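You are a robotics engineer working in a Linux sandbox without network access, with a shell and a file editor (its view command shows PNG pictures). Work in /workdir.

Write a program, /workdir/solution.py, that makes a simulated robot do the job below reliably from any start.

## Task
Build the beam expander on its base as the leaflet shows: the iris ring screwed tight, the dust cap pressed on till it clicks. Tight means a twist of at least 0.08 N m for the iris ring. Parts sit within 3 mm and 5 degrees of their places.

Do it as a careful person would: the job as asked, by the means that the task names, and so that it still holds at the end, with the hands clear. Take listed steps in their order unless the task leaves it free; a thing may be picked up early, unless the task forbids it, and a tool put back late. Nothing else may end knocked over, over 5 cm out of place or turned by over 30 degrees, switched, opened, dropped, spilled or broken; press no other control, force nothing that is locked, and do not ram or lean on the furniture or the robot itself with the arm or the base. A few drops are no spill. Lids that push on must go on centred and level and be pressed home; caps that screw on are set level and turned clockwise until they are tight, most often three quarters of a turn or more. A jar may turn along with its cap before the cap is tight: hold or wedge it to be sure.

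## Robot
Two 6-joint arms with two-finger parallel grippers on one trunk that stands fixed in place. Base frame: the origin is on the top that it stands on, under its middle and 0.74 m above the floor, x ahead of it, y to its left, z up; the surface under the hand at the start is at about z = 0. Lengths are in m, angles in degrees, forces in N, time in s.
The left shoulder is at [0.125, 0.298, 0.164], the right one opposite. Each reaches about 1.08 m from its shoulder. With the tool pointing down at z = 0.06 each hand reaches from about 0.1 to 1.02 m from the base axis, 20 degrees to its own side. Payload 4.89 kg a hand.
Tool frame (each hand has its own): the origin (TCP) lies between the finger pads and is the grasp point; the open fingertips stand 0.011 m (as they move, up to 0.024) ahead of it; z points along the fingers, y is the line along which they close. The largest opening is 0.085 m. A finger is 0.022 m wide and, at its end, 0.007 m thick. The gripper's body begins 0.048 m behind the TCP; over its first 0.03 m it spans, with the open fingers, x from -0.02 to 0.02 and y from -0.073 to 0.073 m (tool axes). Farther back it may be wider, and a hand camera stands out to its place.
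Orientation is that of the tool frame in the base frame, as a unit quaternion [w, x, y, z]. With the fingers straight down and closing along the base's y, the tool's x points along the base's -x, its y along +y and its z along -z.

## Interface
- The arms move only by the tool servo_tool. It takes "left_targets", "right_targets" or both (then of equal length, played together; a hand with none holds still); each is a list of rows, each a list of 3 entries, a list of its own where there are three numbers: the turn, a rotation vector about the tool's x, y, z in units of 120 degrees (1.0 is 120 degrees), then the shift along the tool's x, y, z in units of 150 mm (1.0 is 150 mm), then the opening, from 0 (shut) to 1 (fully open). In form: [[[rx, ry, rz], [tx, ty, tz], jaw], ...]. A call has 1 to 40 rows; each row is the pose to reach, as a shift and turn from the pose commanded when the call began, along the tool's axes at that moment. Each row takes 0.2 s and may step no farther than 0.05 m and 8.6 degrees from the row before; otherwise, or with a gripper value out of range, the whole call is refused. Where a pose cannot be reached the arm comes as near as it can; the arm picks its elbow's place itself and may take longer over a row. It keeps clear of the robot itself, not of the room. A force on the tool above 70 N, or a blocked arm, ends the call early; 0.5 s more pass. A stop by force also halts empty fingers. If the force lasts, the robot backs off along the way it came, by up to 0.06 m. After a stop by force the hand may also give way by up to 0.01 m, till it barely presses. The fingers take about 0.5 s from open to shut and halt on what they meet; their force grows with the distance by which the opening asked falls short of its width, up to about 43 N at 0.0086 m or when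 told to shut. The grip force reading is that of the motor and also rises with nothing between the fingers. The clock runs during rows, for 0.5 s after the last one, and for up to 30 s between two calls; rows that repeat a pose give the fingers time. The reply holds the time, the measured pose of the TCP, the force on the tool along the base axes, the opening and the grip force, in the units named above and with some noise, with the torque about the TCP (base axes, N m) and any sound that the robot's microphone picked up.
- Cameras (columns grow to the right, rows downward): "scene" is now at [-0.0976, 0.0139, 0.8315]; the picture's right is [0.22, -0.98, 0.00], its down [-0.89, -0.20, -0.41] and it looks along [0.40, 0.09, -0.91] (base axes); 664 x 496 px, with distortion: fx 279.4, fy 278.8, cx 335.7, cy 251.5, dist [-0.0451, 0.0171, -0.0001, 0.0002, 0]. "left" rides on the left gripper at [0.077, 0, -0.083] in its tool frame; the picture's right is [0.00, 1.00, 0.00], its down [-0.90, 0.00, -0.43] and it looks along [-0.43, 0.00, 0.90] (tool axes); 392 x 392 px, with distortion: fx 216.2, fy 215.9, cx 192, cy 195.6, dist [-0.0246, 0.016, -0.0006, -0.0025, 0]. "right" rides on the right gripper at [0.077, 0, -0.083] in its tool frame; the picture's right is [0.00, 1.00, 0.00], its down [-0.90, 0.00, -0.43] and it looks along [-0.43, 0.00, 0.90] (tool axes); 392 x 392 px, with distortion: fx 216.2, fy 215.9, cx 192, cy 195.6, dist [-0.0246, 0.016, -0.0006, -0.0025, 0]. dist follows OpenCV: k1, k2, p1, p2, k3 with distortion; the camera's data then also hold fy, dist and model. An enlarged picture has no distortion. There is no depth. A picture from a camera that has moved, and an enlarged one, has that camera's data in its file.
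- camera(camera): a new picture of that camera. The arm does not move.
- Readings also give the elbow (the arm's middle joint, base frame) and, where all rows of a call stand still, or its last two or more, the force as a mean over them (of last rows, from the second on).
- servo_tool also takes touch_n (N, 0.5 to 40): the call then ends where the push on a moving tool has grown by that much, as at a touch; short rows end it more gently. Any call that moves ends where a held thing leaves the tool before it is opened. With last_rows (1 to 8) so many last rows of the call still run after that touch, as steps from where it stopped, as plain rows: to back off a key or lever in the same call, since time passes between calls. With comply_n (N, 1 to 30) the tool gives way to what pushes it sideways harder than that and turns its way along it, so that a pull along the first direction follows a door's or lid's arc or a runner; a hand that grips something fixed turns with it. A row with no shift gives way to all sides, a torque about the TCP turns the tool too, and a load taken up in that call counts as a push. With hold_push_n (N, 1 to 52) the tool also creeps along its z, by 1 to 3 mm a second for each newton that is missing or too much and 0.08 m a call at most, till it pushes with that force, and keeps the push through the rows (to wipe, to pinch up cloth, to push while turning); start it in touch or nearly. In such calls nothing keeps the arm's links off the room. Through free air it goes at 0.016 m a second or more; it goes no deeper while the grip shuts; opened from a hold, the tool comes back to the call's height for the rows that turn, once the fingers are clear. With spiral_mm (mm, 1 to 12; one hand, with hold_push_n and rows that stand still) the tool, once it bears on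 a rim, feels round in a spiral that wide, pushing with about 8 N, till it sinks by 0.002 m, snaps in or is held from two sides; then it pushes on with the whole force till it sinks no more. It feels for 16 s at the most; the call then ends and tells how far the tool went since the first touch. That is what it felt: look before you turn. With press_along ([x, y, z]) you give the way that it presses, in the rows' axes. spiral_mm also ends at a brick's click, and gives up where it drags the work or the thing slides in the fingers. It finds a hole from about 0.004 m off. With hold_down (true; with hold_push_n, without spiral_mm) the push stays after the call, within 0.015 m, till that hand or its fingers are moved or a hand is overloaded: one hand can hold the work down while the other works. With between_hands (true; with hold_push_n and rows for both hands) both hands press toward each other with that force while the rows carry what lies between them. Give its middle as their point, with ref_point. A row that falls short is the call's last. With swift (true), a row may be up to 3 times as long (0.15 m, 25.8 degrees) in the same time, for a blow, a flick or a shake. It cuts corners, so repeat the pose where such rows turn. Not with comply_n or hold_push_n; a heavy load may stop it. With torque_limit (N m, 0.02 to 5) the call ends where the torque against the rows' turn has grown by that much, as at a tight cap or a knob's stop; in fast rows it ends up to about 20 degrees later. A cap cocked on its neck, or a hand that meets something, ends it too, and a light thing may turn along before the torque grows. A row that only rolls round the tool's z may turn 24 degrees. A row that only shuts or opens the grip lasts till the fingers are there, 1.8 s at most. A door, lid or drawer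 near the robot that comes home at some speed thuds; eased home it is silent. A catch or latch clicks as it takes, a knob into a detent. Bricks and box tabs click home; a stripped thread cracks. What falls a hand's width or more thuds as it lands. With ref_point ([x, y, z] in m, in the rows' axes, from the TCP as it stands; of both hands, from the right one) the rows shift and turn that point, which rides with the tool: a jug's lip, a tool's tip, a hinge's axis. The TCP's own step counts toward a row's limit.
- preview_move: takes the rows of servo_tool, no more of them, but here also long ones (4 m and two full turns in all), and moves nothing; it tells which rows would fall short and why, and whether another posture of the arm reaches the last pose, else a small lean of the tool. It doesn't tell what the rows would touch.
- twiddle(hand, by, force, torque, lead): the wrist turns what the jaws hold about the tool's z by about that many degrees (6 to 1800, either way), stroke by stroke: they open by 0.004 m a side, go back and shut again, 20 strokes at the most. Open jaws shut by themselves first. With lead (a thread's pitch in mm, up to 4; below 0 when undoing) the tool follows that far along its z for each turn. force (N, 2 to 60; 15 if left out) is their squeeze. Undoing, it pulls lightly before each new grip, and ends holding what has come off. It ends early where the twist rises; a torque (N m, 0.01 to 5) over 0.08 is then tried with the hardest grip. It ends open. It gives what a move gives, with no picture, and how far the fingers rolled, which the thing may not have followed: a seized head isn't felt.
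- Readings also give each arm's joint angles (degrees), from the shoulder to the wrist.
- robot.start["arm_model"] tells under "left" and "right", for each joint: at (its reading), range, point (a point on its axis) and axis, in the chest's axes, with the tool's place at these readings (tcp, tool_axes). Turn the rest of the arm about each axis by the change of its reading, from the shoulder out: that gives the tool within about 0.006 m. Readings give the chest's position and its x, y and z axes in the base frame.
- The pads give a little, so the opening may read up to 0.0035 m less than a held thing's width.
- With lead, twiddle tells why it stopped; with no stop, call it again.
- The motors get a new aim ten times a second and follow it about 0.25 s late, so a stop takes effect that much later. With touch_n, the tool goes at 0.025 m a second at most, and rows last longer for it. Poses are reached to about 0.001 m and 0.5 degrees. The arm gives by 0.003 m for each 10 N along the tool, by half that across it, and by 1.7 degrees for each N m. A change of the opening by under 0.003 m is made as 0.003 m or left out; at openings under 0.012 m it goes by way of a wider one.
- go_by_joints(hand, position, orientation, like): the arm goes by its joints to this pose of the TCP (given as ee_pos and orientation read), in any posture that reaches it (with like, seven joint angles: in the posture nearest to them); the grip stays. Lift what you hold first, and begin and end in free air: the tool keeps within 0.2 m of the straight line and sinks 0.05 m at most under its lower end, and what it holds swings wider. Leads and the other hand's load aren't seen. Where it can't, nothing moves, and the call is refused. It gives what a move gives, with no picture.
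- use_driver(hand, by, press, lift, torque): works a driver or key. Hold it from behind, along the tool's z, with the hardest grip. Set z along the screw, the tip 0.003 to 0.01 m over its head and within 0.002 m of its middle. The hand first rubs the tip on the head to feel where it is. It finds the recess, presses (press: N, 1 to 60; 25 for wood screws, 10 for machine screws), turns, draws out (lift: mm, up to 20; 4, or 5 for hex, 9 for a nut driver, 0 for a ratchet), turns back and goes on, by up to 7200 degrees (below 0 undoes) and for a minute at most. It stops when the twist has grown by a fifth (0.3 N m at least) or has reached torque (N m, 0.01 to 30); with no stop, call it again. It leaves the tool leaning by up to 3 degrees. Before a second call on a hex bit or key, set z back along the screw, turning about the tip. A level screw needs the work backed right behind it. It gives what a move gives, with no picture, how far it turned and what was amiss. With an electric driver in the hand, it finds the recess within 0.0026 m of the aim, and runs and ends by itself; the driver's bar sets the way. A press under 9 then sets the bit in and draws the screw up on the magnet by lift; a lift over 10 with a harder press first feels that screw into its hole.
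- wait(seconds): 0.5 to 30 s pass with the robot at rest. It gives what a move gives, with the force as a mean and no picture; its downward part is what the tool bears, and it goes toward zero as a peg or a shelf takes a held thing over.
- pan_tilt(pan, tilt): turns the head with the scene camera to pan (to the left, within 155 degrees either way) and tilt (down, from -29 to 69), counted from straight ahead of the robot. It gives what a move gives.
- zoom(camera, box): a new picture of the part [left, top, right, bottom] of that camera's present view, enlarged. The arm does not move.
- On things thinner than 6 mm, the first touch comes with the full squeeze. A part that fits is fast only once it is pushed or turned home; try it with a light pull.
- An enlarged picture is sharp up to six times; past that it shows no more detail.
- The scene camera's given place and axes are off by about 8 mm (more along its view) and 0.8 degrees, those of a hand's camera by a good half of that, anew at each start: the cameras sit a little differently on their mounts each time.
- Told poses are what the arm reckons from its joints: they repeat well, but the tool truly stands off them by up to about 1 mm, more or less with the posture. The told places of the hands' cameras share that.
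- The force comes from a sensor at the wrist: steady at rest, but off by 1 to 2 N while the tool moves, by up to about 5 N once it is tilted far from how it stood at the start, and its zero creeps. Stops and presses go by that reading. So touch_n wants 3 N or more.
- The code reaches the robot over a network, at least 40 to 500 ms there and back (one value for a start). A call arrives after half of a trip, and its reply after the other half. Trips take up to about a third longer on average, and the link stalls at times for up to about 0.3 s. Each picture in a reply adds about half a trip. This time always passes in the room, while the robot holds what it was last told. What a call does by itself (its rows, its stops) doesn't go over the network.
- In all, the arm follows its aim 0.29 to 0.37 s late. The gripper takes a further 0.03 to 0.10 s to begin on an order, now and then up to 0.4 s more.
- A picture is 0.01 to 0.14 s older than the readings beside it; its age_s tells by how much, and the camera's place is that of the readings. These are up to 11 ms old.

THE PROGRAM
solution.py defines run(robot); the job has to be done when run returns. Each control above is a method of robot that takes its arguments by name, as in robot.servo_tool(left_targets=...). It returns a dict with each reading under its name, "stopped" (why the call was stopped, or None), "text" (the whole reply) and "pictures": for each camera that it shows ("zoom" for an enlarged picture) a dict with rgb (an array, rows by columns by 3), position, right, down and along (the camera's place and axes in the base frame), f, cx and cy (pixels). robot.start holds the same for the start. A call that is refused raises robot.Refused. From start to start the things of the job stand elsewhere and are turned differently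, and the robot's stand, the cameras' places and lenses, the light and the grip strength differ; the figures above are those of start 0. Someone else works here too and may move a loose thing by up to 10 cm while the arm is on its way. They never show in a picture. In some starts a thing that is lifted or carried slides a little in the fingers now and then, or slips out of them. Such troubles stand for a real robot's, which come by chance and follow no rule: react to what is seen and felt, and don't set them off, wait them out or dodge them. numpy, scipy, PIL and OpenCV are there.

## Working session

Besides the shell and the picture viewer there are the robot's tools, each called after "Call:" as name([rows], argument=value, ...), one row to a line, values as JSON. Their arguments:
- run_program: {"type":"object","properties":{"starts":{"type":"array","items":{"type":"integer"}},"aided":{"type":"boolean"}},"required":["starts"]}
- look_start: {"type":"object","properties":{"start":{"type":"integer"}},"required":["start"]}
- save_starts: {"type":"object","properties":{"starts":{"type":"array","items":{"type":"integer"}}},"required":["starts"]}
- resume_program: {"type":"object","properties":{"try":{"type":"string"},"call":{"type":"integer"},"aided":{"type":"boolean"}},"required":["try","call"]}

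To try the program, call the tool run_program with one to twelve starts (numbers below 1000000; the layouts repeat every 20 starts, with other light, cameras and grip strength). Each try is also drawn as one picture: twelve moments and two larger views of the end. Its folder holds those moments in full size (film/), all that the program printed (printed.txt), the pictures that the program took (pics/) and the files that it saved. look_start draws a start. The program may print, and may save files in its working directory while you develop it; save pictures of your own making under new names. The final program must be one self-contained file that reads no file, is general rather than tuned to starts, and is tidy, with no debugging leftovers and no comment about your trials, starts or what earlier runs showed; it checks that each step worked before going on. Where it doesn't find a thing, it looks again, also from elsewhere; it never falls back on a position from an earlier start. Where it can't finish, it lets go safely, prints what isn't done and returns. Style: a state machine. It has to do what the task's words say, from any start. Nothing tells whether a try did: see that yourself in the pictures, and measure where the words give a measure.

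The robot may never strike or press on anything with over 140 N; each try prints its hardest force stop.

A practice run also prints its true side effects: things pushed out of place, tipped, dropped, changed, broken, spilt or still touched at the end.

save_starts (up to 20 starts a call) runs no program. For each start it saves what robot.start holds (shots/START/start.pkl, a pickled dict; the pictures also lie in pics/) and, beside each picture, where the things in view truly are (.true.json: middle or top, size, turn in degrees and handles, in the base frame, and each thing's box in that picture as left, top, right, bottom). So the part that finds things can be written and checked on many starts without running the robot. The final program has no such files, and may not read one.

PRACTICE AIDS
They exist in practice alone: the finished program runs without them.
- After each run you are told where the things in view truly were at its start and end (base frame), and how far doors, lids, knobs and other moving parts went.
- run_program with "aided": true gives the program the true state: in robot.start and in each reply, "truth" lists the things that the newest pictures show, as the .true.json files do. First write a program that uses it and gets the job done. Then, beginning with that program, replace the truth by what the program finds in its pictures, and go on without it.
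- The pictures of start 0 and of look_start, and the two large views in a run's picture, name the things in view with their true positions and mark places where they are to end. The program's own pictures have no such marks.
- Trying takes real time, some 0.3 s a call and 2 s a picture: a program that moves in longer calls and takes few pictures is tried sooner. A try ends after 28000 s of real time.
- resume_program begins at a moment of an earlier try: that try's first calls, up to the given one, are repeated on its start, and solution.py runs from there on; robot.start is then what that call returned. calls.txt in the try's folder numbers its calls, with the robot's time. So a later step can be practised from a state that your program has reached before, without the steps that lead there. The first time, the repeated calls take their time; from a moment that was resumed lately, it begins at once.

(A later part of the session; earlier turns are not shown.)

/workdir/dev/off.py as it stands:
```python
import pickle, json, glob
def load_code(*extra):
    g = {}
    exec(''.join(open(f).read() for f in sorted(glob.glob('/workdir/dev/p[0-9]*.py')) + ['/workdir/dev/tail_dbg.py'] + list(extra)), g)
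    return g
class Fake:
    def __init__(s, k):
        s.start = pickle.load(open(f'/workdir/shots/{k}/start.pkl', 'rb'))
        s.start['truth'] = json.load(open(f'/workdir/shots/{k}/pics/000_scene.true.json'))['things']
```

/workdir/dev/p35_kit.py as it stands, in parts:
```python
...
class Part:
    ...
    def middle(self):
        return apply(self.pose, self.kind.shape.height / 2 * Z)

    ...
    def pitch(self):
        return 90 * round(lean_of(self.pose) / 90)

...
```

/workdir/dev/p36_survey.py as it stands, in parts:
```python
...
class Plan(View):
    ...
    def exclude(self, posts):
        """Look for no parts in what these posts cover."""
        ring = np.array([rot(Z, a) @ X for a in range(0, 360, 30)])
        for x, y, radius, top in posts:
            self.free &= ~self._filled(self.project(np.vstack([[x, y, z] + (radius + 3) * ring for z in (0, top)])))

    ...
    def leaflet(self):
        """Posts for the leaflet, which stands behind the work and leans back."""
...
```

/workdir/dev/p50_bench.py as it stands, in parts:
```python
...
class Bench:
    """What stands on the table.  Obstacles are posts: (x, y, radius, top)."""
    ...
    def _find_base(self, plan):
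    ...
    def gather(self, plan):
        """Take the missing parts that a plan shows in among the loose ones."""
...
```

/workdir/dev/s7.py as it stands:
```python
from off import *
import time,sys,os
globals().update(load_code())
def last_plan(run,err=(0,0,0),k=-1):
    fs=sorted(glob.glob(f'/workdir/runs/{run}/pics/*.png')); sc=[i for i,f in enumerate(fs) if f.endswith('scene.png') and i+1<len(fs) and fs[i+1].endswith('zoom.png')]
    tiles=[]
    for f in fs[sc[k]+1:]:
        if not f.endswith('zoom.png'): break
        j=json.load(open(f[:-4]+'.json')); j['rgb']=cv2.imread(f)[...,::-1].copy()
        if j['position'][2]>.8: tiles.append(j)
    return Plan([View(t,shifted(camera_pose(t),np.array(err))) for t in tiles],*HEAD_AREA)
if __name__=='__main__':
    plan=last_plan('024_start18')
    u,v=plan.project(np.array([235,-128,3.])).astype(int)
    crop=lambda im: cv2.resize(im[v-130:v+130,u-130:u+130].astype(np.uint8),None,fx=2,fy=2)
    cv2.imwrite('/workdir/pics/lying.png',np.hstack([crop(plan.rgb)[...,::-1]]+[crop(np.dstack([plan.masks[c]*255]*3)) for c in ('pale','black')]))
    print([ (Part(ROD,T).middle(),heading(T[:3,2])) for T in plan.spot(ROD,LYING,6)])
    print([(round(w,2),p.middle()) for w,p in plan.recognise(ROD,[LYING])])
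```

```bash
cd /workdir/runs; awk '/gold/{f=1} /long lens/{f=0} f' 033_start3/trace.txt | cut -c1-240
```

```text
[21 t20]     loose [('cage', 356, 98, 66, 0), ('cage', 363, 131, 66, 0), ('cage', 370, 164, 66, 0), ('cage', 378, 197, 66, 0), ('blue', 268, -325, 6, 0), ('iris', 348, -168, 11, 0), ('short', 138, -125, 8, 0), ('red', 206, 139, 6, 0), ('sho
[21 t20] CALIBRATE 0 green lens cell right
[67 t139] PLAN 0 green lens cell right
[67 t139]     move right [168.08  79.79   7.  ] pitch 0 yaw 60 tilt 0 0 seat cpu 1.1
[67 t139] PICK 0 green lens cell right
[71 t148]     feel False to goal [-0.28  0.29  0.21] F [0.4 0.3 0.3]
[75 t153] CARRY 0 green lens cell right
[77 t156]     load moved [ 0.35 -0.03 -0.2 ] [ 0.07 -0.22  0.  ] mid in tool [-0.22 -0.03 23.41]
[78 t156]     tower moved [ 0.15 -0.19  0.06] 0.04
[80 t159]     feel False to goal [0.27 0.13 0.29] F [0.2 0.7 0.1]
[80 t159] INSERT 0 green lens cell right
[81 t162]     servo_tool | stopped in row 12 (right hand): the force on the tool changed by as much as was asked; the commanded pose now lies on the row's line, as far along as the tool got
[81 t162]     feel True to goal [0.17 0.03 3.99] F [0.5 0.  0.7]
[83 t165] CHECK 0 green lens cell right
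[85 t166]     tower moved [-0.02  0.01  0.05] -0.02
[85 t166] PLAN 1 short lens tube right
[85 t166]     move right [250.68 236.65   7.5 ] pitch 0 yaw 60 tilt 0 0 seat cpu 1.8
[85 t166] PICK 1 short lens tube right
[89 t176]     feel False to goal [ 0.07 -0.12  0.17] F [0.3 0.6 0.1]
[93 t180] CARRY 1 short lens tube right
[95 t184]     load moved [ 0.26 -0.04 -0.22] [-0.01 -0.48 -0.  ] mid in tool [ 0.32 -0.04 21.29]
[96 t184]     tower moved [ 0.02 -0.    0.04] -0.01
[98 t188]     feel False to goal [-0.16 -0.1  -0.78] F [0.3 0.9 0.1]
[98 t188] INSERT 1 short lens tube right
[99 t192]     servo_tool | stopped in row 17 (right hand): the force on the tool changed by as much as was asked; the commanded pose now lies on the row's line, as far along as the tool got
[99 t192]     feel True to goal [-0.16 -0.    3.82] F [0.4 0.3 0.7]
[101 t194] CHECK 1 short lens tube right
[103 t195]     tower moved [-0.07  0.04 -0.26] -0.03
[103 t195] PLAN 2 cage rod right
[103 t195]     move right [375.62 200.68  66.5 ] pitch 0 yaw 63 tilt 0 0 seat cpu 4.3
[103 t195] PICK 2 cage rod right
[107 t207]     feel False to goal [ 0.3  -0.31  0.41] F [0.5 0.6 0.6]
[111 t212] CARRY 2 cage rod right
[114 t215]     load moved [-0.41 -0.06  0.35] [0.   0.18 0.  ] mid in tool [-0.62 -0.06 59.12]
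[115 t215]     tower moved [0.34 0.15 0.1 ] 0.03
[117 t218]     feel False to goal [-0.17 -0.    0.46] F [0.  0.3 0. ]
[117 t218] INSERT 2 cage rod right
[118 t225]     servo_tool | stopped in row 31 (right hand): the force on the tool changed by as much as was asked; the commanded pose now lies on the row's line, as far along as the tool got
[118 t225]     feel True to goal [0.23 0.5  4.36] F [-0.2  0.1  0.4]
[120 t229] CHECK 2 cage rod right
[122 t230] PLAN 3 cage rod right
[122 t230]     move right [368.3  167.47  66.5 ] pitch 0 yaw 63 tilt 0 0 seat cpu 3.2
[122 t230] PICK 3 cage rod right
[126 t240]     feel False to goal [0.34 0.66 0.65] F [-0.1  0.4  0.4]
[130 t244] CARRY 3 cage rod right
[133 t249]     load moved [-0.23 -0.07 -0.31] [ 0.    0.09 -0.  ] mid in tool [ 0.31 -0.07 59.77]
[134 t249]     tower moved [-0.93  0.06 -0.09] 0.03
[136 t252]     feel False to goal [ 0.05 -0.56  0.1 ] F [0. 1. 0.]
[136 t252] INSERT 3 cage rod right
[138 t264]     servo_tool | stopped in row 11 (right hand): the force on the tool changed by as much as was asked; the commanded pose now lies on the row's line, as far along as the tool got
[138 t264]     feel True to goal [0.15 0.04 4.2 ] F [0.  0.3 0.7]
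[140 t269] CHECK 3 cage rod right
[142 t270] PLAN 4 cage rod right
[142 t270]     move right [360.97 134.27  66.5 ] pitch 0 yaw 63 tilt 0 0 seat cpu 2.2
[142 t270] PICK 4 cage rod right
[146 t279]     feel False to goal [-0.31 -0.02  0.14] F [ 0.3  0.1 -0.1]
[150 t284] CARRY 4 cage rod right
[153 t288]     load moved [-2.61 -0.02 -1.68] [0.02 1.19 0.  ] mid in tool [ 1.29 -0.05 60.69]
[154 t288]     tower moved [0.53 0.18 0.1 ] 0.03
[156 t291]     feel False to goal [-0.17  0.49 -0.33] F [0.1 0.5 0. ]
[156 t291] INSERT 4 cage rod right
[157 t299]     servo_tool | stopped in row 35 (right hand): the force on the tool changed by as much as was asked; the commanded pose now lies on the row's line, as far along as the tool got
[157 t299]     feel True to goal [-0.07 -0.11 32.27] F [0.4 0.6 0.4]
[159 t299]     load moved [-0.03  0.01  0.04] [-0. -0. -0.] mid in tool [ 1.31 -0.03 60.64]
[162 t300]     load moved [-0.02 -0.02  0.03] [ 0. -0. -0.] mid in tool [ 1.34 -0.05 60.61]
[163 t300]     tower moved [ 0.06 -0.21  0.16] -0.12
[164 t303]     servo_tool | stopped in row 7 (right hand): the force on the tool changed by as much as was asked; the commanded pose now lies on the row's line, as far along as the tool got
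[164 t303]     feel True to goal [ 0.15  0.02 31.98] F [0.3 1.1 0.5]
[166 t303]     load moved [-0.02  0.01  0.07] [-0.  0.  0.] mid in tool [ 1.36 -0.04 60.54]
[169 t304]     load moved [-0.02 -0.    0.02] [ 0. -0. -0.] mid in tool [ 1.38 -0.05 60.52]
[170 t304]     tower moved [ 0.03 -0.14  0.11] -0.01
[171 t310]     servo_tool | stopped in row 23 (right hand): the force on the tool changed by as much as was asked; the commanded pose now lies on the row's line, as far along as the tool got
[171 t310]     feel True to goal [0.33 0.42 4.09] F [-0.2  0.7  0.7]
[173 t315] CHECK 4 cage rod right
[175 t316] PLAN 5 cage rod right
[175 t316]     move right [353.65 101.07  66.5 ] pitch 0 yaw 48 tilt 15 15 seat cpu 1.2
[175 t316] PICK 5 cage rod right
[179 t324]     feel False to goal [-0.34  0.45  0.03] F [ 0.   0.1 -0.5]
[183 t329] CARRY 5 cage rod right
[186 t332]     load moved [ 0.01 -0.08  0.08] [ 0. -0.  0.] mid in tool [-11.47  -0.08  60.17]
[187 t332]     tower moved [-0.21  0.38  0.05] 0.14
[189 t336]     feel False to goal [ 0.26 -0.01  0.05] F [ 0.   0.  -0.8]
[189 t336] INSERT 5 cage rod right
[191 t347]     servo_tool | stopped in row 12 (right hand): the force on the tool changed by as much as was asked; the commanded pose now lies on the row's line, as far along as the tool got
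[191 t347]     feel True to goal [ 0.66 -0.21  3.95] F [ 0.1 -0.2  0. ]
[193 t352] CHECK 5 cage rod right
[195 t354] PLAN 6 red cage plate right
[195 t354]     move right [204.33 142.06   6.35] pitch 0 yaw -7 tilt 43 43 seat cpu 0.2
[195 t354] PICK 6 red cage plate right
[199 t362]     feel False to goal [-0.29 -0.85 -0.79] F [-0.2 -0.4 -2.4]
[203 t367] CARRY 6 red cage plate right
[205 t371]     load moved [-0.1   0.06 -0.04] [ 0.45  0.05 -0.11] mid in tool [ 0.02  0.01 26.01]
[206 t371]     tower moved [ 0.04 -0.12 -0.15] 0.15
[208 t376]     feel False to goal [0.36 0.19 0.46] F [-0.3 -1.3 -3.9]
[208 t376] INSERT 6 red cage plate right
[210 t386]     servo_tool | stopped in row 5 (right hand): the force on the tool changed by as much as was asked; the commanded pose now lies on the row's line, as far along as the tool got
[210 t386]     feel True to goal [0.26 0.09 3.96] F [ 0.4 -0.9 -2.4]
[212 t391] CHECK 6 red cage plate right
[214 t393]     tower moved [0.18 0.09 0.08] -0.19
[214 t393] PLAN 7 gold waveplate cell right
[214 t393]     move right [158.31 -71.44   7.  ] pitch 0 yaw 60 tilt 0 0 seat cpu 1.1
[214 t393] PICK 7 gold waveplate cell right
[218 t402]     feel False to goal [ 0.49 -0.29  0.19] F [-0.6  0.5  0.9]
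[222 t406]     servo_tool | stopped in row 6 (right hand): the held thing left the tool; the commanded pose is now the measured one
[222 t406]   TROUBLE Dropped('the gold waveplate cell slipped out of the fingers') at [160.8 -72.6  78.2]
[222 t406] RECOVER 7 gold waveplate cell right
[224 t411] INSPECT 7 gold waveplate cell right
[226 t414]     tower moved [ 0.02  0.29 -0.22] 0.0
[226 t414] SURVEY 7 gold waveplate cell right
[245 t427]     loose [('blue', 266, -322, 6, 0), ('iris', 346, -164, 11, 0), ('short', 136, -122, 8, 0), ('long', 403, -84, 15, 0), ('gold', 159, -71, 7, 0), ('dust', 290, -168, 6, 0), ('purple', 185, -244, 7, 0), ('silver', 394, -1, 10, 0)
[245 t427] PLAN 7 gold waveplate cell right
[245 t427]     move right [159.19 -71.12   7.  ] pitch 0 yaw 45 tilt 0 0 seat cpu 1.1
[245 t427] PICK 7 gold waveplate cell right
[251 t461]     feel False to goal [ 0.14  0.48 -0.16] F [-0.5  0.4  0.7]
[255 t467] CARRY 7 gold waveplate cell right
[256 t471]     servo_tool | heard: thud / stopped in row 17 (right hand): the held thing left the tool; the commanded pose is now the measured one
[256 t471]   TROUBLE Dropped('the gold waveplate cell slipped out of the fingers') at [311.4   5.1 193.8]
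[256 t471] RECOVER 7 gold waveplate cell right
[258 t475] INSPECT 7 gold waveplate cell right
[260 t478]     tower moved [ 0.09 -0.41  0.35] 0.0
[260 t478] CHECK 7 gold waveplate cell right
[262 t480]     tower moved [ 0.03 -0.01  0.17] 0.0
```

```bash
cd /workdir/runs; for s in 3 24 25 26 27 28 29 30; do d=033_start$s; echo "$d: $(ls -l --time-style=+%H:%M:%S $d/solution.py | awk '{print $6}') first pic $(ls -ltr --time-style=+%H:%M:%S $d/pics 2>/dev/null| sed -n 2p | awk '{print $6}') last pic $(ls -ltr --time-style=+%H:%M:%S $d/pics 2>/dev/null| tail -1 | awk '{print $6}') state0 $(ls -l --time-style=+%H:%M:%S $d/state0.pkl 2>/dev/null | awk '{print $6}') laststate $(ls -ltr --time-style=+%H:%M:%S $d/state*.pkl 2>/dev/null | tail -1| awk '{print $6,$7}') film $(ls -l --time-style=+%H:%M:%S $d/film.png 2>/dev/null| awk '{print $6}')"; done; ls -la 033_start30; dmesg 2>/dev/null | tail -8; ps aux --sort=-%cpu | head -5
```

```text
033_start3: 03:05:45 first pic 00:00:00 last pic 00:00:00 state0 03:05:46 laststate 03:48:47 033_start3/state406.pkl film 00:00:00
033_start24: 03:05:42 first pic 00:00:00 last pic 00:00:00 state0 03:05:43 laststate 03:53:31 033_start24/state490.pkl film 00:00:00
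033_start25: 03:05:23 first pic 00:00:00 last pic 00:00:00 state0 03:05:24 laststate 03:14:20 033_start25/state226.pkl film 00:00:00
033_start26: 03:05:21 first pic 00:00:00 last pic 00:00:00 state0 03:05:22 laststate 03:51:02 033_start26/state414.pkl film 00:00:00
033_start27: 03:05:44 first pic 00:00:00 last pic 00:00:00 state0 03:05:45 laststate 04:30:12 033_start27/state1453.pkl film 00:00:00
033_start28: 03:05:44 first pic 00:00:00 last pic 00:00:00 state0 03:05:45 laststate 03:39:16 033_start28/state368.pkl film 00:00:00
033_start29: 03:05:23 first pic 00:00:00 last pic 00:00:00 state0 03:05:24 laststate 03:14:37 033_start29/state248.pkl film 00:00:00
033_start30: 03:05:23 first pic 00:00:00 last pic 00:00:00 state0 03:05:24 laststate 03:26:44 033_start30/state329.pkl film 
total 51592
drwxr-xr-x  4 agent agent   4096 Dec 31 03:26 .
drwxr-xr-x 54 agent agent   4096 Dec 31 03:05 ..
drwxr-xr-x  2 agent agent  20480 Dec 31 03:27 .link
drwxr-xr-x  2 agent agent  12288 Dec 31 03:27 pics
-rw-r--r--  1 agent agent     41 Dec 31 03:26 printed.txt
-rw-r--r--  1 agent agent  91887 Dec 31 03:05 solution.py
-rw-r--r--  1 agent agent 927427 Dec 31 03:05 state0.pkl
-rw-r--r--  1 agent agent 956437 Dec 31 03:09 state101.pkl
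-rw-r--r--  1 agent agent 956268 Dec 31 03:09 state103.pkl
-rw-r--r--  1 agent agent 956454 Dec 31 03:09 state111.pkl
-rw-r--r--  1 agent agent 956615 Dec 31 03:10 state117.pkl
-rw-r--r--  1 agent agent 956437 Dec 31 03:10 state120.pkl
-rw-r--r--  1 agent agent 956269 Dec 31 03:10 state122.pkl
-rw-r--r--  1 agent agent 956450 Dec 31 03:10 state130.pkl
-rw-r--r--  1 agent agent 956614 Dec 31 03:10 state136.pkl
-rw-r--r--  1 agent agent 956434 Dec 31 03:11 state140.pkl
-rw-r--r--  1 agent agent 956268 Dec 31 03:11 state142.pkl
-rw-r--r--  1 agent agent 956452 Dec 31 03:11 state150.pkl
-rw-r--r--  1 agent agent 956616 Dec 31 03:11 state156.pkl
-rw-r--r--  1 agent agent 956436 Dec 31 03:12 state160.pkl
-rw-r--r--  1 agent agent 956267 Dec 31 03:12 state162.pkl
-rw-r--r--  1 agent agent 956448 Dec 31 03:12 state170.pkl
-rw-r--r--  1 agent agent 956609 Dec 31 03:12 state176.pkl
-rw-r--r--  1 agent agent 956431 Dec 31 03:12 state180.pkl
-rw-r--r--  1 agent agent 956266 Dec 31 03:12 state182.pkl
-rw-r--r--  1 agent agent 956453 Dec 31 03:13 state190.pkl
-rw-r--r--  1 agent agent 956616 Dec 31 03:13 state195.pkl
-rw-r--r--  1 agent agent 956438 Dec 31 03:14 state199.pkl
-rw-r--r--  1 agent agent 956266 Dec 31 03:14 state201.pkl
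-rw-r--r--  1 agent agent 956459 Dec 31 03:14 state209.pkl
-rw-r--r--  1 agent agent 956617 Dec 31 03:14 state214.pkl
-rw-r--r--  1 agent agent 956437 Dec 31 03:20 state217.pkl
-rw-r--r--  1 agent agent 956271 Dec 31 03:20 state219.pkl
-rw-r--r--  1 agent agent 956450 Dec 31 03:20 state227.pkl
-rw-r--r--  1 agent agent 956612 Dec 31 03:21 state232.pkl
-rw-r--r--  1 agent agent 956436 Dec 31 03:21 state235.pkl
-rw-r--r--  1 agent agent 956274 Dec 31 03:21 state237.pkl
-rw-r--r--  1 agent agent 956459 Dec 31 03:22 state245.pkl
-rw-r--r--  1 agent agent 956283 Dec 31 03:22 state251.pkl
-rw-r--r--  1 agent agent 956448 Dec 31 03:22 state259.pkl
-rw-r--r--  1 agent agent 956614 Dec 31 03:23 state264.pkl
-rw-r--r--  1 agent agent 956440 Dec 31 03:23 state267.pkl
-rw-r--r--  1 agent agent 956276 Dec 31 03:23 state269.pkl
-rw-r--r--  1 agent agent 956458 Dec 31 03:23 state277.pkl
-rw-r--r--  1 agent agent 956617 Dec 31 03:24 state282.pkl
-rw-r--r--  1 agent agent 956438 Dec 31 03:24 state285.pkl
-rw-r--r--  1 agent agent 956269 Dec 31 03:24 state287.pkl
-rw-r--r--  1 agent agent 956449 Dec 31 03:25 state299.pkl
-rw-r--r--  1 agent agent 956613 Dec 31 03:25 state304.pkl
-rw-r--r--  1 agent agent 956431 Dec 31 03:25 state307.pkl
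-rw-r--r--  1 agent agent 956265 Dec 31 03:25 state309.pkl
-rw-r--r--  1 agent agent 956323 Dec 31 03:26 state319.pkl
-rw-r--r--  1 agent agent 956718 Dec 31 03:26 state321.pkl
-rw-r--r--  1 agent agent 956812 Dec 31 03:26 state329.pkl
-rw-r--r--  1 agent agent 955939 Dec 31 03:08 state67.pkl
-rw-r--r--  1 agent agent 956111 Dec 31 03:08 state75.pkl
-rw-r--r--  1 agent agent 956610 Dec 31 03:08 state80.pkl
-rw-r--r--  1 agent agent 956431 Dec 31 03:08 state83.pkl
-rw-r--r--  1 agent agent 956266 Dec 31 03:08 state85.pkl
-rw-r--r--  1 agent agent 956457 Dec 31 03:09 state93.pkl
-rw-r--r--  1 agent agent 956615 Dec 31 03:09 state98.pkl
USER       PID %CPU %MEM    VSZ   RSS TTY      STAT START   TIME COMMAND
root        51  0.8  0.0      0     0 ?        S    Dec30   5:44 [kswapd0]
root         1  0.2  0.3  65780 13744 ?        S<Ll Dec30   2:03 /process_api --firecracker-init --addr 0.0.0.0:2024 --max-ws-buffer-size 32768 --block-local-connections --log-vsock-port 5002 --control-vsock-port 5001 --listen-vsock-port 2024 --tcp-readiness-only --auth-required
root       356  0.0  0.0      0     0 ?        I<   Dec30   0:19 [kworker/1:1H-kblockd]
```

```bash
cd /workdir/dev; cat > m1.py <<'E'
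from s7 import *
import resource,time,sys,cProfile,pstats
rss=lambda t: print(t,resource.getrusage(resource.RUSAGE_SELF).ru_maxrss//1024,'MB cpu',round(time.process_time(),1))
rss('import')
run=sys.argv[1]
plan=last_plan(run,k=int(sys.argv[2])); rss('plan')
F=Fake(int(run.split('start')[1])%20); b=Bench(F)
b.leaflet=plan.leaflet(); plan.exclude(b.leaflet); rss('leaflet')
b._find_base(plan); rss('base')
b.gather(plan); rss('gather')
print([(p.kind.name.split()[0], *p.middle().round().astype(int).tolist(), p.pitch()) for p in b.loose])
E
( ulimit -v 3000000; timeout 300 python3 m1.py 033_start25 -1; timeout 300 python3 m1.py 033_start28 0 ); python3 -c "
import cv2;print(cv2.getNumThreads())"; nproc
```

```text
import 122 MB cpu 0.7
plan 471 MB cpu 2.3
leaflet 471 MB cpu 2.4
base 471 MB cpu 3.0
gather 506 MB cpu 13.0
[('blue', 315, -197, 6, 0), ('dust', 466, 46, 7, 0), ('iris', 462, -141, 11, 0), ('red', 335, 368, 6, 0), ('short', 177, 245, 8, 0), ('gold', 173, -104, 7, 0), ('long', 522, -346, 15, 0), ('silver', 188, 157, 10, 0), ('purple', 258, -71, 7, 0)]
import 122 MB cpu 0.7
plan 484 MB cpu 2.7
leaflet 484 MB cpu 2.7
base 484 MB cpu 3.4
gather 484 MB cpu 12.9
[('cage', 418, 266, 66, 0), ('cage', 401, 296, 66, 0), ('cage', 385, 325, 66, 0), ('cage', 368, 355, 66, 0), ('iris', 317, -218, 11, 0), ('blue', 395, -31, 6, 0), ('dust', 154, 61, 6, 0), ('red', 368, 457, 6, 0), ('green', 230, -6, 7, 0), ('gold', 320, -51, 7, 0), ('short', 172, 245, 7, 0), ('purple', 281, 185, 7, 0), ('short', 258, -147, 8, 0), ('long', 410, 77, 15, 0), ('silver', 297, 281, 10, 0)]
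2
2
```

```bash
cd /workdir/runs; cat 033_start30/printed.txt; F='servo_tool \| stopped in row [0-9]+ \((left|right) hand\): the force|PLAN|tower moved|  feel|load moved'; echo == 27; grep -vE "$F" 033_start27/trace.txt | grep -vE "CARRY|INSERT|CHECK|PICK|PUT_DOWN" | cut -c1-170 | sed -n '1,140p'
```

```text
the silver end plate is not where it was
== 27
[0 t0] SURVEY 0 green lens cell right
[20 t21]     loose [('cage', 331, 36, 66, 0), ('cage', 326, 70, 66, 0), ('cage', 321, 103, 66, 0), ('cage', 315, 137, 66, 0), ('blue', 471, -354, 6, 0), ('short', 326, -7
[20 t21] CALIBRATE 0 green lens cell right
[66 t159]     move right [ 311.58 -256.16    7.  ] pitch 0 yaw 0 tilt 0 0 seat cpu 0.9
[84 t194]     move right [312.44 -63.03   7.5 ] pitch 0 yaw 30 tilt 0 0 seat cpu 1.9
[102 t228]     move right [301.82 147.2   66.5 ] pitch 0 yaw 84 tilt 0 0 seat cpu 3.6
[121 t268]     move right [306.97 113.59  66.5 ] pitch 0 yaw 84 tilt 0 0 seat cpu 2.8
[141 t313]     move right [312.12  79.99  66.5 ] pitch 0 yaw 84 tilt 0 0 seat cpu 1.9
[161 t359]     move right [317.27  46.38  66.5 ] pitch 0 yaw 54 tilt 0 0 seat cpu 1.0
[181 t403]     move right [109.67 147.71   6.35] pitch 0 yaw 6 tilt 43 43 seat cpu 0.2
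[200 t449]     move right [ 106.67 -287.15    7.  ] pitch 0 yaw 30 tilt 35 35 RELAY cpu 0.5
[201 t453]     servo_tool | right hand out of reach, approached as far as the arm can: row 10 (row 10: the arm would meet the robot's body; short by 0.007 m and 2.0 degre
[201 t453]   TROUBLE Trouble('the right arm fell short of its goal') at [ 119.1 -273.8  185.6]
[201 t453] RECOVER 7 gold waveplate cell right
[203 t457] SURVEY 7 gold waveplate cell right
[222 t471]     loose [('blue', 458, -344, 6, 0), ('iris', 181, -272, 11, 0), ('gold', 107, -287, 7, 0), ('short', 434, 238, 8, 0), ('dust', 392, 10, 7, 0), ('long', 388, 
[222 t471]     move right [ 106.67 -287.14    7.  ] pitch 0 yaw 60 tilt 35 35 RELAY cpu 0.7
[238 t538]     move right [285. -60.   7.] pitch 0 yaw 40 tilt 0 0 seat cpu 1.0
[251 t564] LET_IN 7 gold waveplate cell right
[256 t576]     move right [ 387.8 -245.7   15. ] pitch 0 yaw 0 tilt 0 0 seat cpu 1.1
[274 t619]     move right [ 457.6  -343.74    6.35] pitch 0 yaw -62 tilt 35 35 RELAY cpu 0.2
[288 t657]     move right [315.   -75.     6.35] pitch 0 yaw 60 tilt 0 0 seat cpu 0.2
[306 t698]     move right [ 268.53 -136.83    7.  ] pitch 0 yaw 30 tilt 0 0 seat cpu 1.0
[324 t737]     move right [434.49 238.5    7.5 ] pitch 0 yaw 45 tilt 0 0 seat cpu 0.9
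[342 t858]     move right [251.85 354.41   9.85] pitch 0 yaw -260 tilt 0 0 seat cpu 0.1
[348 t872] SEARCH 12 silver end plate right
[350 t880]     loose [('iris', 181, -272, 11, 0), ('dust', 392, 10, 7, 0), ('silver', 189, 284, 10, 0)] base [161.04 -44.8    0.07] missing []
[350 t880]     move right [189.39 283.69   9.85] pitch 0 yaw 5 tilt 0 0 seat cpu 0.1
[368 t923]     move left [ 181.48 -272.31   10.5 ] pitch 0 yaw -60 tilt 0 0 seat cpu 0.6
[381 t968]     servo_tool | heard: thud / stopped in row 13 (left hand): the held thing left the tool; the commanded pose is now the measured one
[381 t968]   TROUBLE Dropped('the iris ring slipped out of the fingers') at [ 179.7 -161.   197. ]
[381 t968] RECOVER 13 iris ring left
[383 t973] INSPECT 13 iris ring left
[385 t975] SURVEY 13 iris ring left
[404 t992]     loose [('iris', 221, -189, 11, 180), ('dust', 392, 10, 7, 0)] base [161.26 -43.31   0.28] missing []
[404 t992]     move right [ 221.07 -188.56   10.5 ] pitch 180 yaw 30 tilt 55 -35 RELAY cpu 1.0
[420 t1054]     move right [330.  -60.   16.6] pitch 90 yaw 39 tilt 0 0 RELAY cpu 0.1
[434 t1084]     move right [330.  -60.   16.6] pitch 90 yaw 40 tilt 0 0 RELAY cpu 0.1
[448 t1113]     move right [330.  -60.   16.6] pitch 90 yaw 40 tilt 0 0 RELAY cpu 0.1
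[462 t1141]     move right [330.  -60.   16.6] pitch 90 yaw 40 tilt 0 0 RELAY cpu 0.1
[476 t1173]     move right [330.  -60.   16.6] pitch 90 yaw 40 tilt 0 0 RELAY cpu 0.1
[490 t1201]     move right [330.  -60.   16.6] pitch 90 yaw 41 tilt 0 0 RELAY cpu 0.1
[498 t1216]     servo_tool | stopped in row 6 (right hand): the held thing left the tool; the commanded pose is now the measured one
[498 t1216]   TROUBLE Dropped('the iris ring slipped out of the fingers') at [330.9 -61.2  73.5]
[498 t1216] RECOVER 13 iris ring right
[500 t1223] INSPECT 13 iris ring right
[502 t1227] SURVEY 13 iris ring right
[521 t1243]     loose [('iris', 353, -48, 11, 180), ('dust', 392, 10, 7, 0)] base [161.48 -44.17   0.29] missing []
[521 t1243]     move left [352.63 -48.12  10.5 ] pitch 180 yaw -45 tilt -35 55 RELAY cpu 1.2
[537 t1307]     move left [330.  -60.   16.6] pitch 90 yaw -100 tilt -35 55 RELAY cpu 0.1
[551 t1341]     move left [330.  -60.   10.5] pitch 0 yaw -40 tilt 0 0 seat cpu 1.4
[560 t1364]     servo_tool | heard: thud / stopped in row 6 (left hand): the held thing left the tool; the commanded pose is now the measured one
[560 t1364]   TROUBLE Dropped('the iris ring slipped out of the fingers') at [329.5 -59.9 184.4]
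[560 t1364] RECOVER 13 iris ring left
[562 t1368] INSPECT 13 iris ring left
[564 t1371] SURVEY 13 iris ring left
[583 t1388]     loose [('iris', 294, -109, 11, 180), ('dust', 392, 10, 6, 0)] base [160.6  -42.99   0.57] missing []
[583 t1388]     move right [ 294.02 -109.2    10.5 ] pitch 180 yaw 60 tilt 55 -35 RELAY cpu 1.2
[599 t1453]     move right [345.  -75.   16.6] pitch 90 yaw 40 tilt 0 0 RELAY cpu 0.1
[613 t1484]     move right [ 330.  -150.    16.6] pitch 90 yaw 20 tilt 0 0 RELAY cpu 0.1
[627 t1512]     move right [ 360.  -180.    16.6] pitch 90 yaw 21 tilt 0 0 RELAY cpu 0.1
[641 t1540]     move right [ 360.  -180.    16.6] pitch 90 yaw 20 tilt 0 0 RELAY cpu 0.1
[655 t1569]     move right [ 360.  -180.    16.6] pitch 90 yaw 20 tilt 0 0 RELAY cpu 0.1
[669 t1597]     move right [ 360.  -180.    16.6] pitch 90 yaw 20 tilt 0 0 RELAY cpu 0.1
[683 t1627]     move right [ 360.  -180.    16.6] pitch 90 yaw 20 tilt 0 0 RELAY cpu 0.1
[697 t1656]     move right [ 360.  -180.    16.6] pitch 90 yaw 20 tilt 0 0 RELAY cpu 0.1
[711 t1684]     move right [ 360.  -180.    16.6] pitch 90 yaw 20 tilt 0 0 RELAY cpu 0.1
[725 t1713]     move right [ 360.  -180.    16.6] pitch 90 yaw 20 tilt 0 0 RELAY cpu 0.1
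[739 t1742]     move right [ 360.  -180.    16.6] pitch 90 yaw 20 tilt 0 0 RELAY cpu 0.1
[753 t1771]     move right [ 360.  -180.    16.6] pitch 90 yaw 20 tilt 0 0 RELAY cpu 0.1
[767 t1800]     move right [ 360.  -180.    16.6] pitch 90 yaw 20 tilt 0 0 RELAY cpu 0.1
[781 t1828]     move right [ 360.  -180.    16.6] pitch 90 yaw 20 tilt 0 0 RELAY cpu 0.1
[795 t1857]     move right [ 360.  -180.    16.6] pitch 90 yaw 20 tilt 0 0 RELAY cpu 0.1
[809 t1885]     move right [ 345.  -165.    16.6] pitch 90 yaw 21 tilt 0 0 RELAY cpu 0.1
[823 t1914]     move right [ 345.  -165.    16.6] pitch 90 yaw 20 tilt 0 0 RELAY cpu 0.1
[837 t1942]     move right [ 345.  -165.    16.6] pitch 90 yaw 20 tilt 0 0 RELAY cpu 0.1
[851 t1970]     move right [ 345.  -165.    16.6] pitch 90 yaw 20 tilt 0 0 RELAY cpu 0.1
[865 t1999]     move right [ 345.  -165.    16.6] pitch 90 yaw 21 tilt 0 0 RELAY cpu 0.1
[879 t2027]     move right [ 345.  -165.    16.6] pitch 90 yaw 20 tilt 0 0 RELAY cpu 0.1
[893 t2055]     move right [ 345.  -165.    16.6] pitch 90 yaw 21 tilt 0 0 RELAY cpu 0.1
[907 t2083]     move right [ 345.  -165.    16.6] pitch 90 yaw 20 tilt 0 0 RELAY cpu 0.1
[921 t2112]     move right [ 345.  -165.    16.6] pitch 90 yaw 20 tilt 0 0 RELAY cpu 0.1
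[935 t2142]     move right [ 345.  -165.    16.6] pitch 90 yaw 20 tilt 0 0 RELAY cpu 0.1
[949 t2170]     move right [ 345.  -165.    16.6] pitch 90 yaw 20 tilt 0 0 RELAY cpu 0.1
[963 t2199]     move right [ 345.  -165.    16.6] pitch 90 yaw 20 tilt 0 0 RELAY cpu 0.1
[977 t2227]     move right [ 345.  -165.    16.6] pitch 90 yaw 20 tilt 0 0 RELAY cpu 0.1
[991 t2257]     move right [ 345.  -165.    16.6] pitch 90 yaw 20 tilt 0 0 RELAY cpu 0.1
[1005 t2287]     move right [ 345.  -165.    16.6] pitch 90 yaw 20 tilt 0 0 RELAY cpu 0.1
[1019 t2316]     move right [ 345.  -165.    16.6] pitch 90 yaw 20 tilt 0 0 RELAY cpu 0.1
[1033 t2345]     move right [ 345.  -165.    16.6] pitch 90 yaw 20 tilt 0 0 RELAY cpu 0.1
[1047 t2374]     move right [ 345.  -165.    16.6] pitch 90 yaw 20 tilt 0 0 RELAY cpu 0.1
[1061 t2403]     move right [ 345.  -165.    16.6] pitch 90 yaw 20 tilt 0 0 RELAY cpu 0.1
[1075 t2432]     move right [ 345.  -165.    16.6] pitch 90 yaw 20 tilt 0 0 RELAY cpu 0.1
[1089 t2461]     move right [ 345.  -165.    16.6] pitch 90 yaw 20 tilt 0 0 RELAY cpu 0.1
[1103 t2491]     move right [ 345.  -165.    16.6] pitch 90 yaw 21 tilt 0 0 RELAY cpu 0.1
[1117 t2520]     move right [ 345.  -165.    16.6] pitch 90 yaw 20 tilt 0 0 RELAY cpu 0.1
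[1131 t2550]     move right [ 345.  -165.    16.6] pitch 90 yaw 20 tilt 0 0 RELAY cpu 0.1
[1145 t2580]     move right [ 345.  -165.    16.6] pitch 90 yaw 20 tilt 0 0 RELAY cpu 0.1
[1159 t2609]     move right [ 345.  -165.    16.6] pitch 90 yaw 20 tilt 0 0 RELAY cpu 0.1
[1173 t2638]     move right [ 345.  -165.    16.6] pitch 90 yaw 21 tilt 0 0 RELAY cpu 0.1
[1187 t2667]     move right [ 345.  -165.    16.6] pitch 90 yaw 19 tilt 0 0 RELAY cpu 0.1
[1201 t2696]     move right [ 345.  -165.    16.6] pitch 90 yaw 20 tilt 0 0 RELAY cpu 0.1
[1215 t2724]     move right [ 345.  -165.    16.6] pitch 90 yaw 21 tilt 0 0 RELAY cpu 0.1
[1229 t2753]     move right [ 345.  -165.    16.6] pitch 90 yaw 21 tilt 0 0 RELAY cpu 0.1
[1243 t2781]     move right [ 345.  -165.    16.6] pitch 90 yaw 20 tilt 0 0 RELAY cpu 0.1
[1257 t2810]     move right [ 345.  -165.    16.6] pitch 90 yaw 20 tilt 0 0 RELAY cpu 0.1
[1271 t2839]     move right [ 345.  -165.    16.6] pitch 90 yaw 20 tilt 0 0 RELAY cpu 0.1
[1285 t2867]     move right [ 345.  -165.    16.6] pitch 90 yaw 21 tilt 0 0 RELAY cpu 0.1
[1299 t2895]     move right [ 345.  -165.    16.6] pitch 90 yaw 20 tilt 0 0 RELAY cpu 0.1
[1313 t2924]     move right [ 345.  -165.    16.6] pitch 90 yaw 20 tilt 0 0 RELAY cpu 0.1
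[1327 t2952]     move right [ 345.  -165.    16.6] pitch 90 yaw 20 tilt 0 0 RELAY cpu 0.1
[1341 t2980]     move right [ 345.  -165.    16.6] pitch 90 yaw 21 tilt 0 0 RELAY cpu 0.1
[1349 t2996]     servo_tool | stopped in row 6 (right hand): the held thing left the tool; the commanded pose is now the measured one
[1349 t2996]   TROUBLE Dropped('the iris ring slipped out of the fingers') at [ 344.4 -164.9   72.9]
[1349 t2996] RECOVER 13 iris ring right
[1351 t3002] INSPECT 13 iris ring right
[1353 t3005] SURVEY 13 iris ring right
[1372 t3021]     loose [('iris', 376, -170, 11, 180), ('dust', 392, 10, 6, 0)] base [161.14 -44.23   0.58] missing []
[1372 t3021]     move right [ 376.49 -170.16   10.5 ] pitch 180 yaw 15 tilt -35 55 RELAY cpu 1.0
[1388 t3083]     move right [ 345.  -165.    16.6] pitch 90 yaw -80 tilt 55 -35 RELAY cpu 0.1
[1403 t3123]     move right [ 345.  -105.    10.5] pitch 0 yaw 35 tilt 0 0 seat cpu 1.1
[1418 t3154] SCREW 13 iris ring right
[1419 t3220]     twiddle | fingers rolled: 1060.0 / strokes: 7
[1420 t3243]     twiddle | fingers rolled: 36.0 / strokes: 2 / stopped: the twist at the wrist rose to the torque asked for
[1421 t3245] SQUARE 13 iris ring right
[1428 t3263]     move right [391.8   10.19   6.5 ] pitch 0 yaw 0 tilt 0 0 seat cpu 1.1
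[1444 t3299] PRESS 14 dust cap right
[1450 t3316]     servo_tool | heard: snap
[1453 t3321] FINISH 15  right
```

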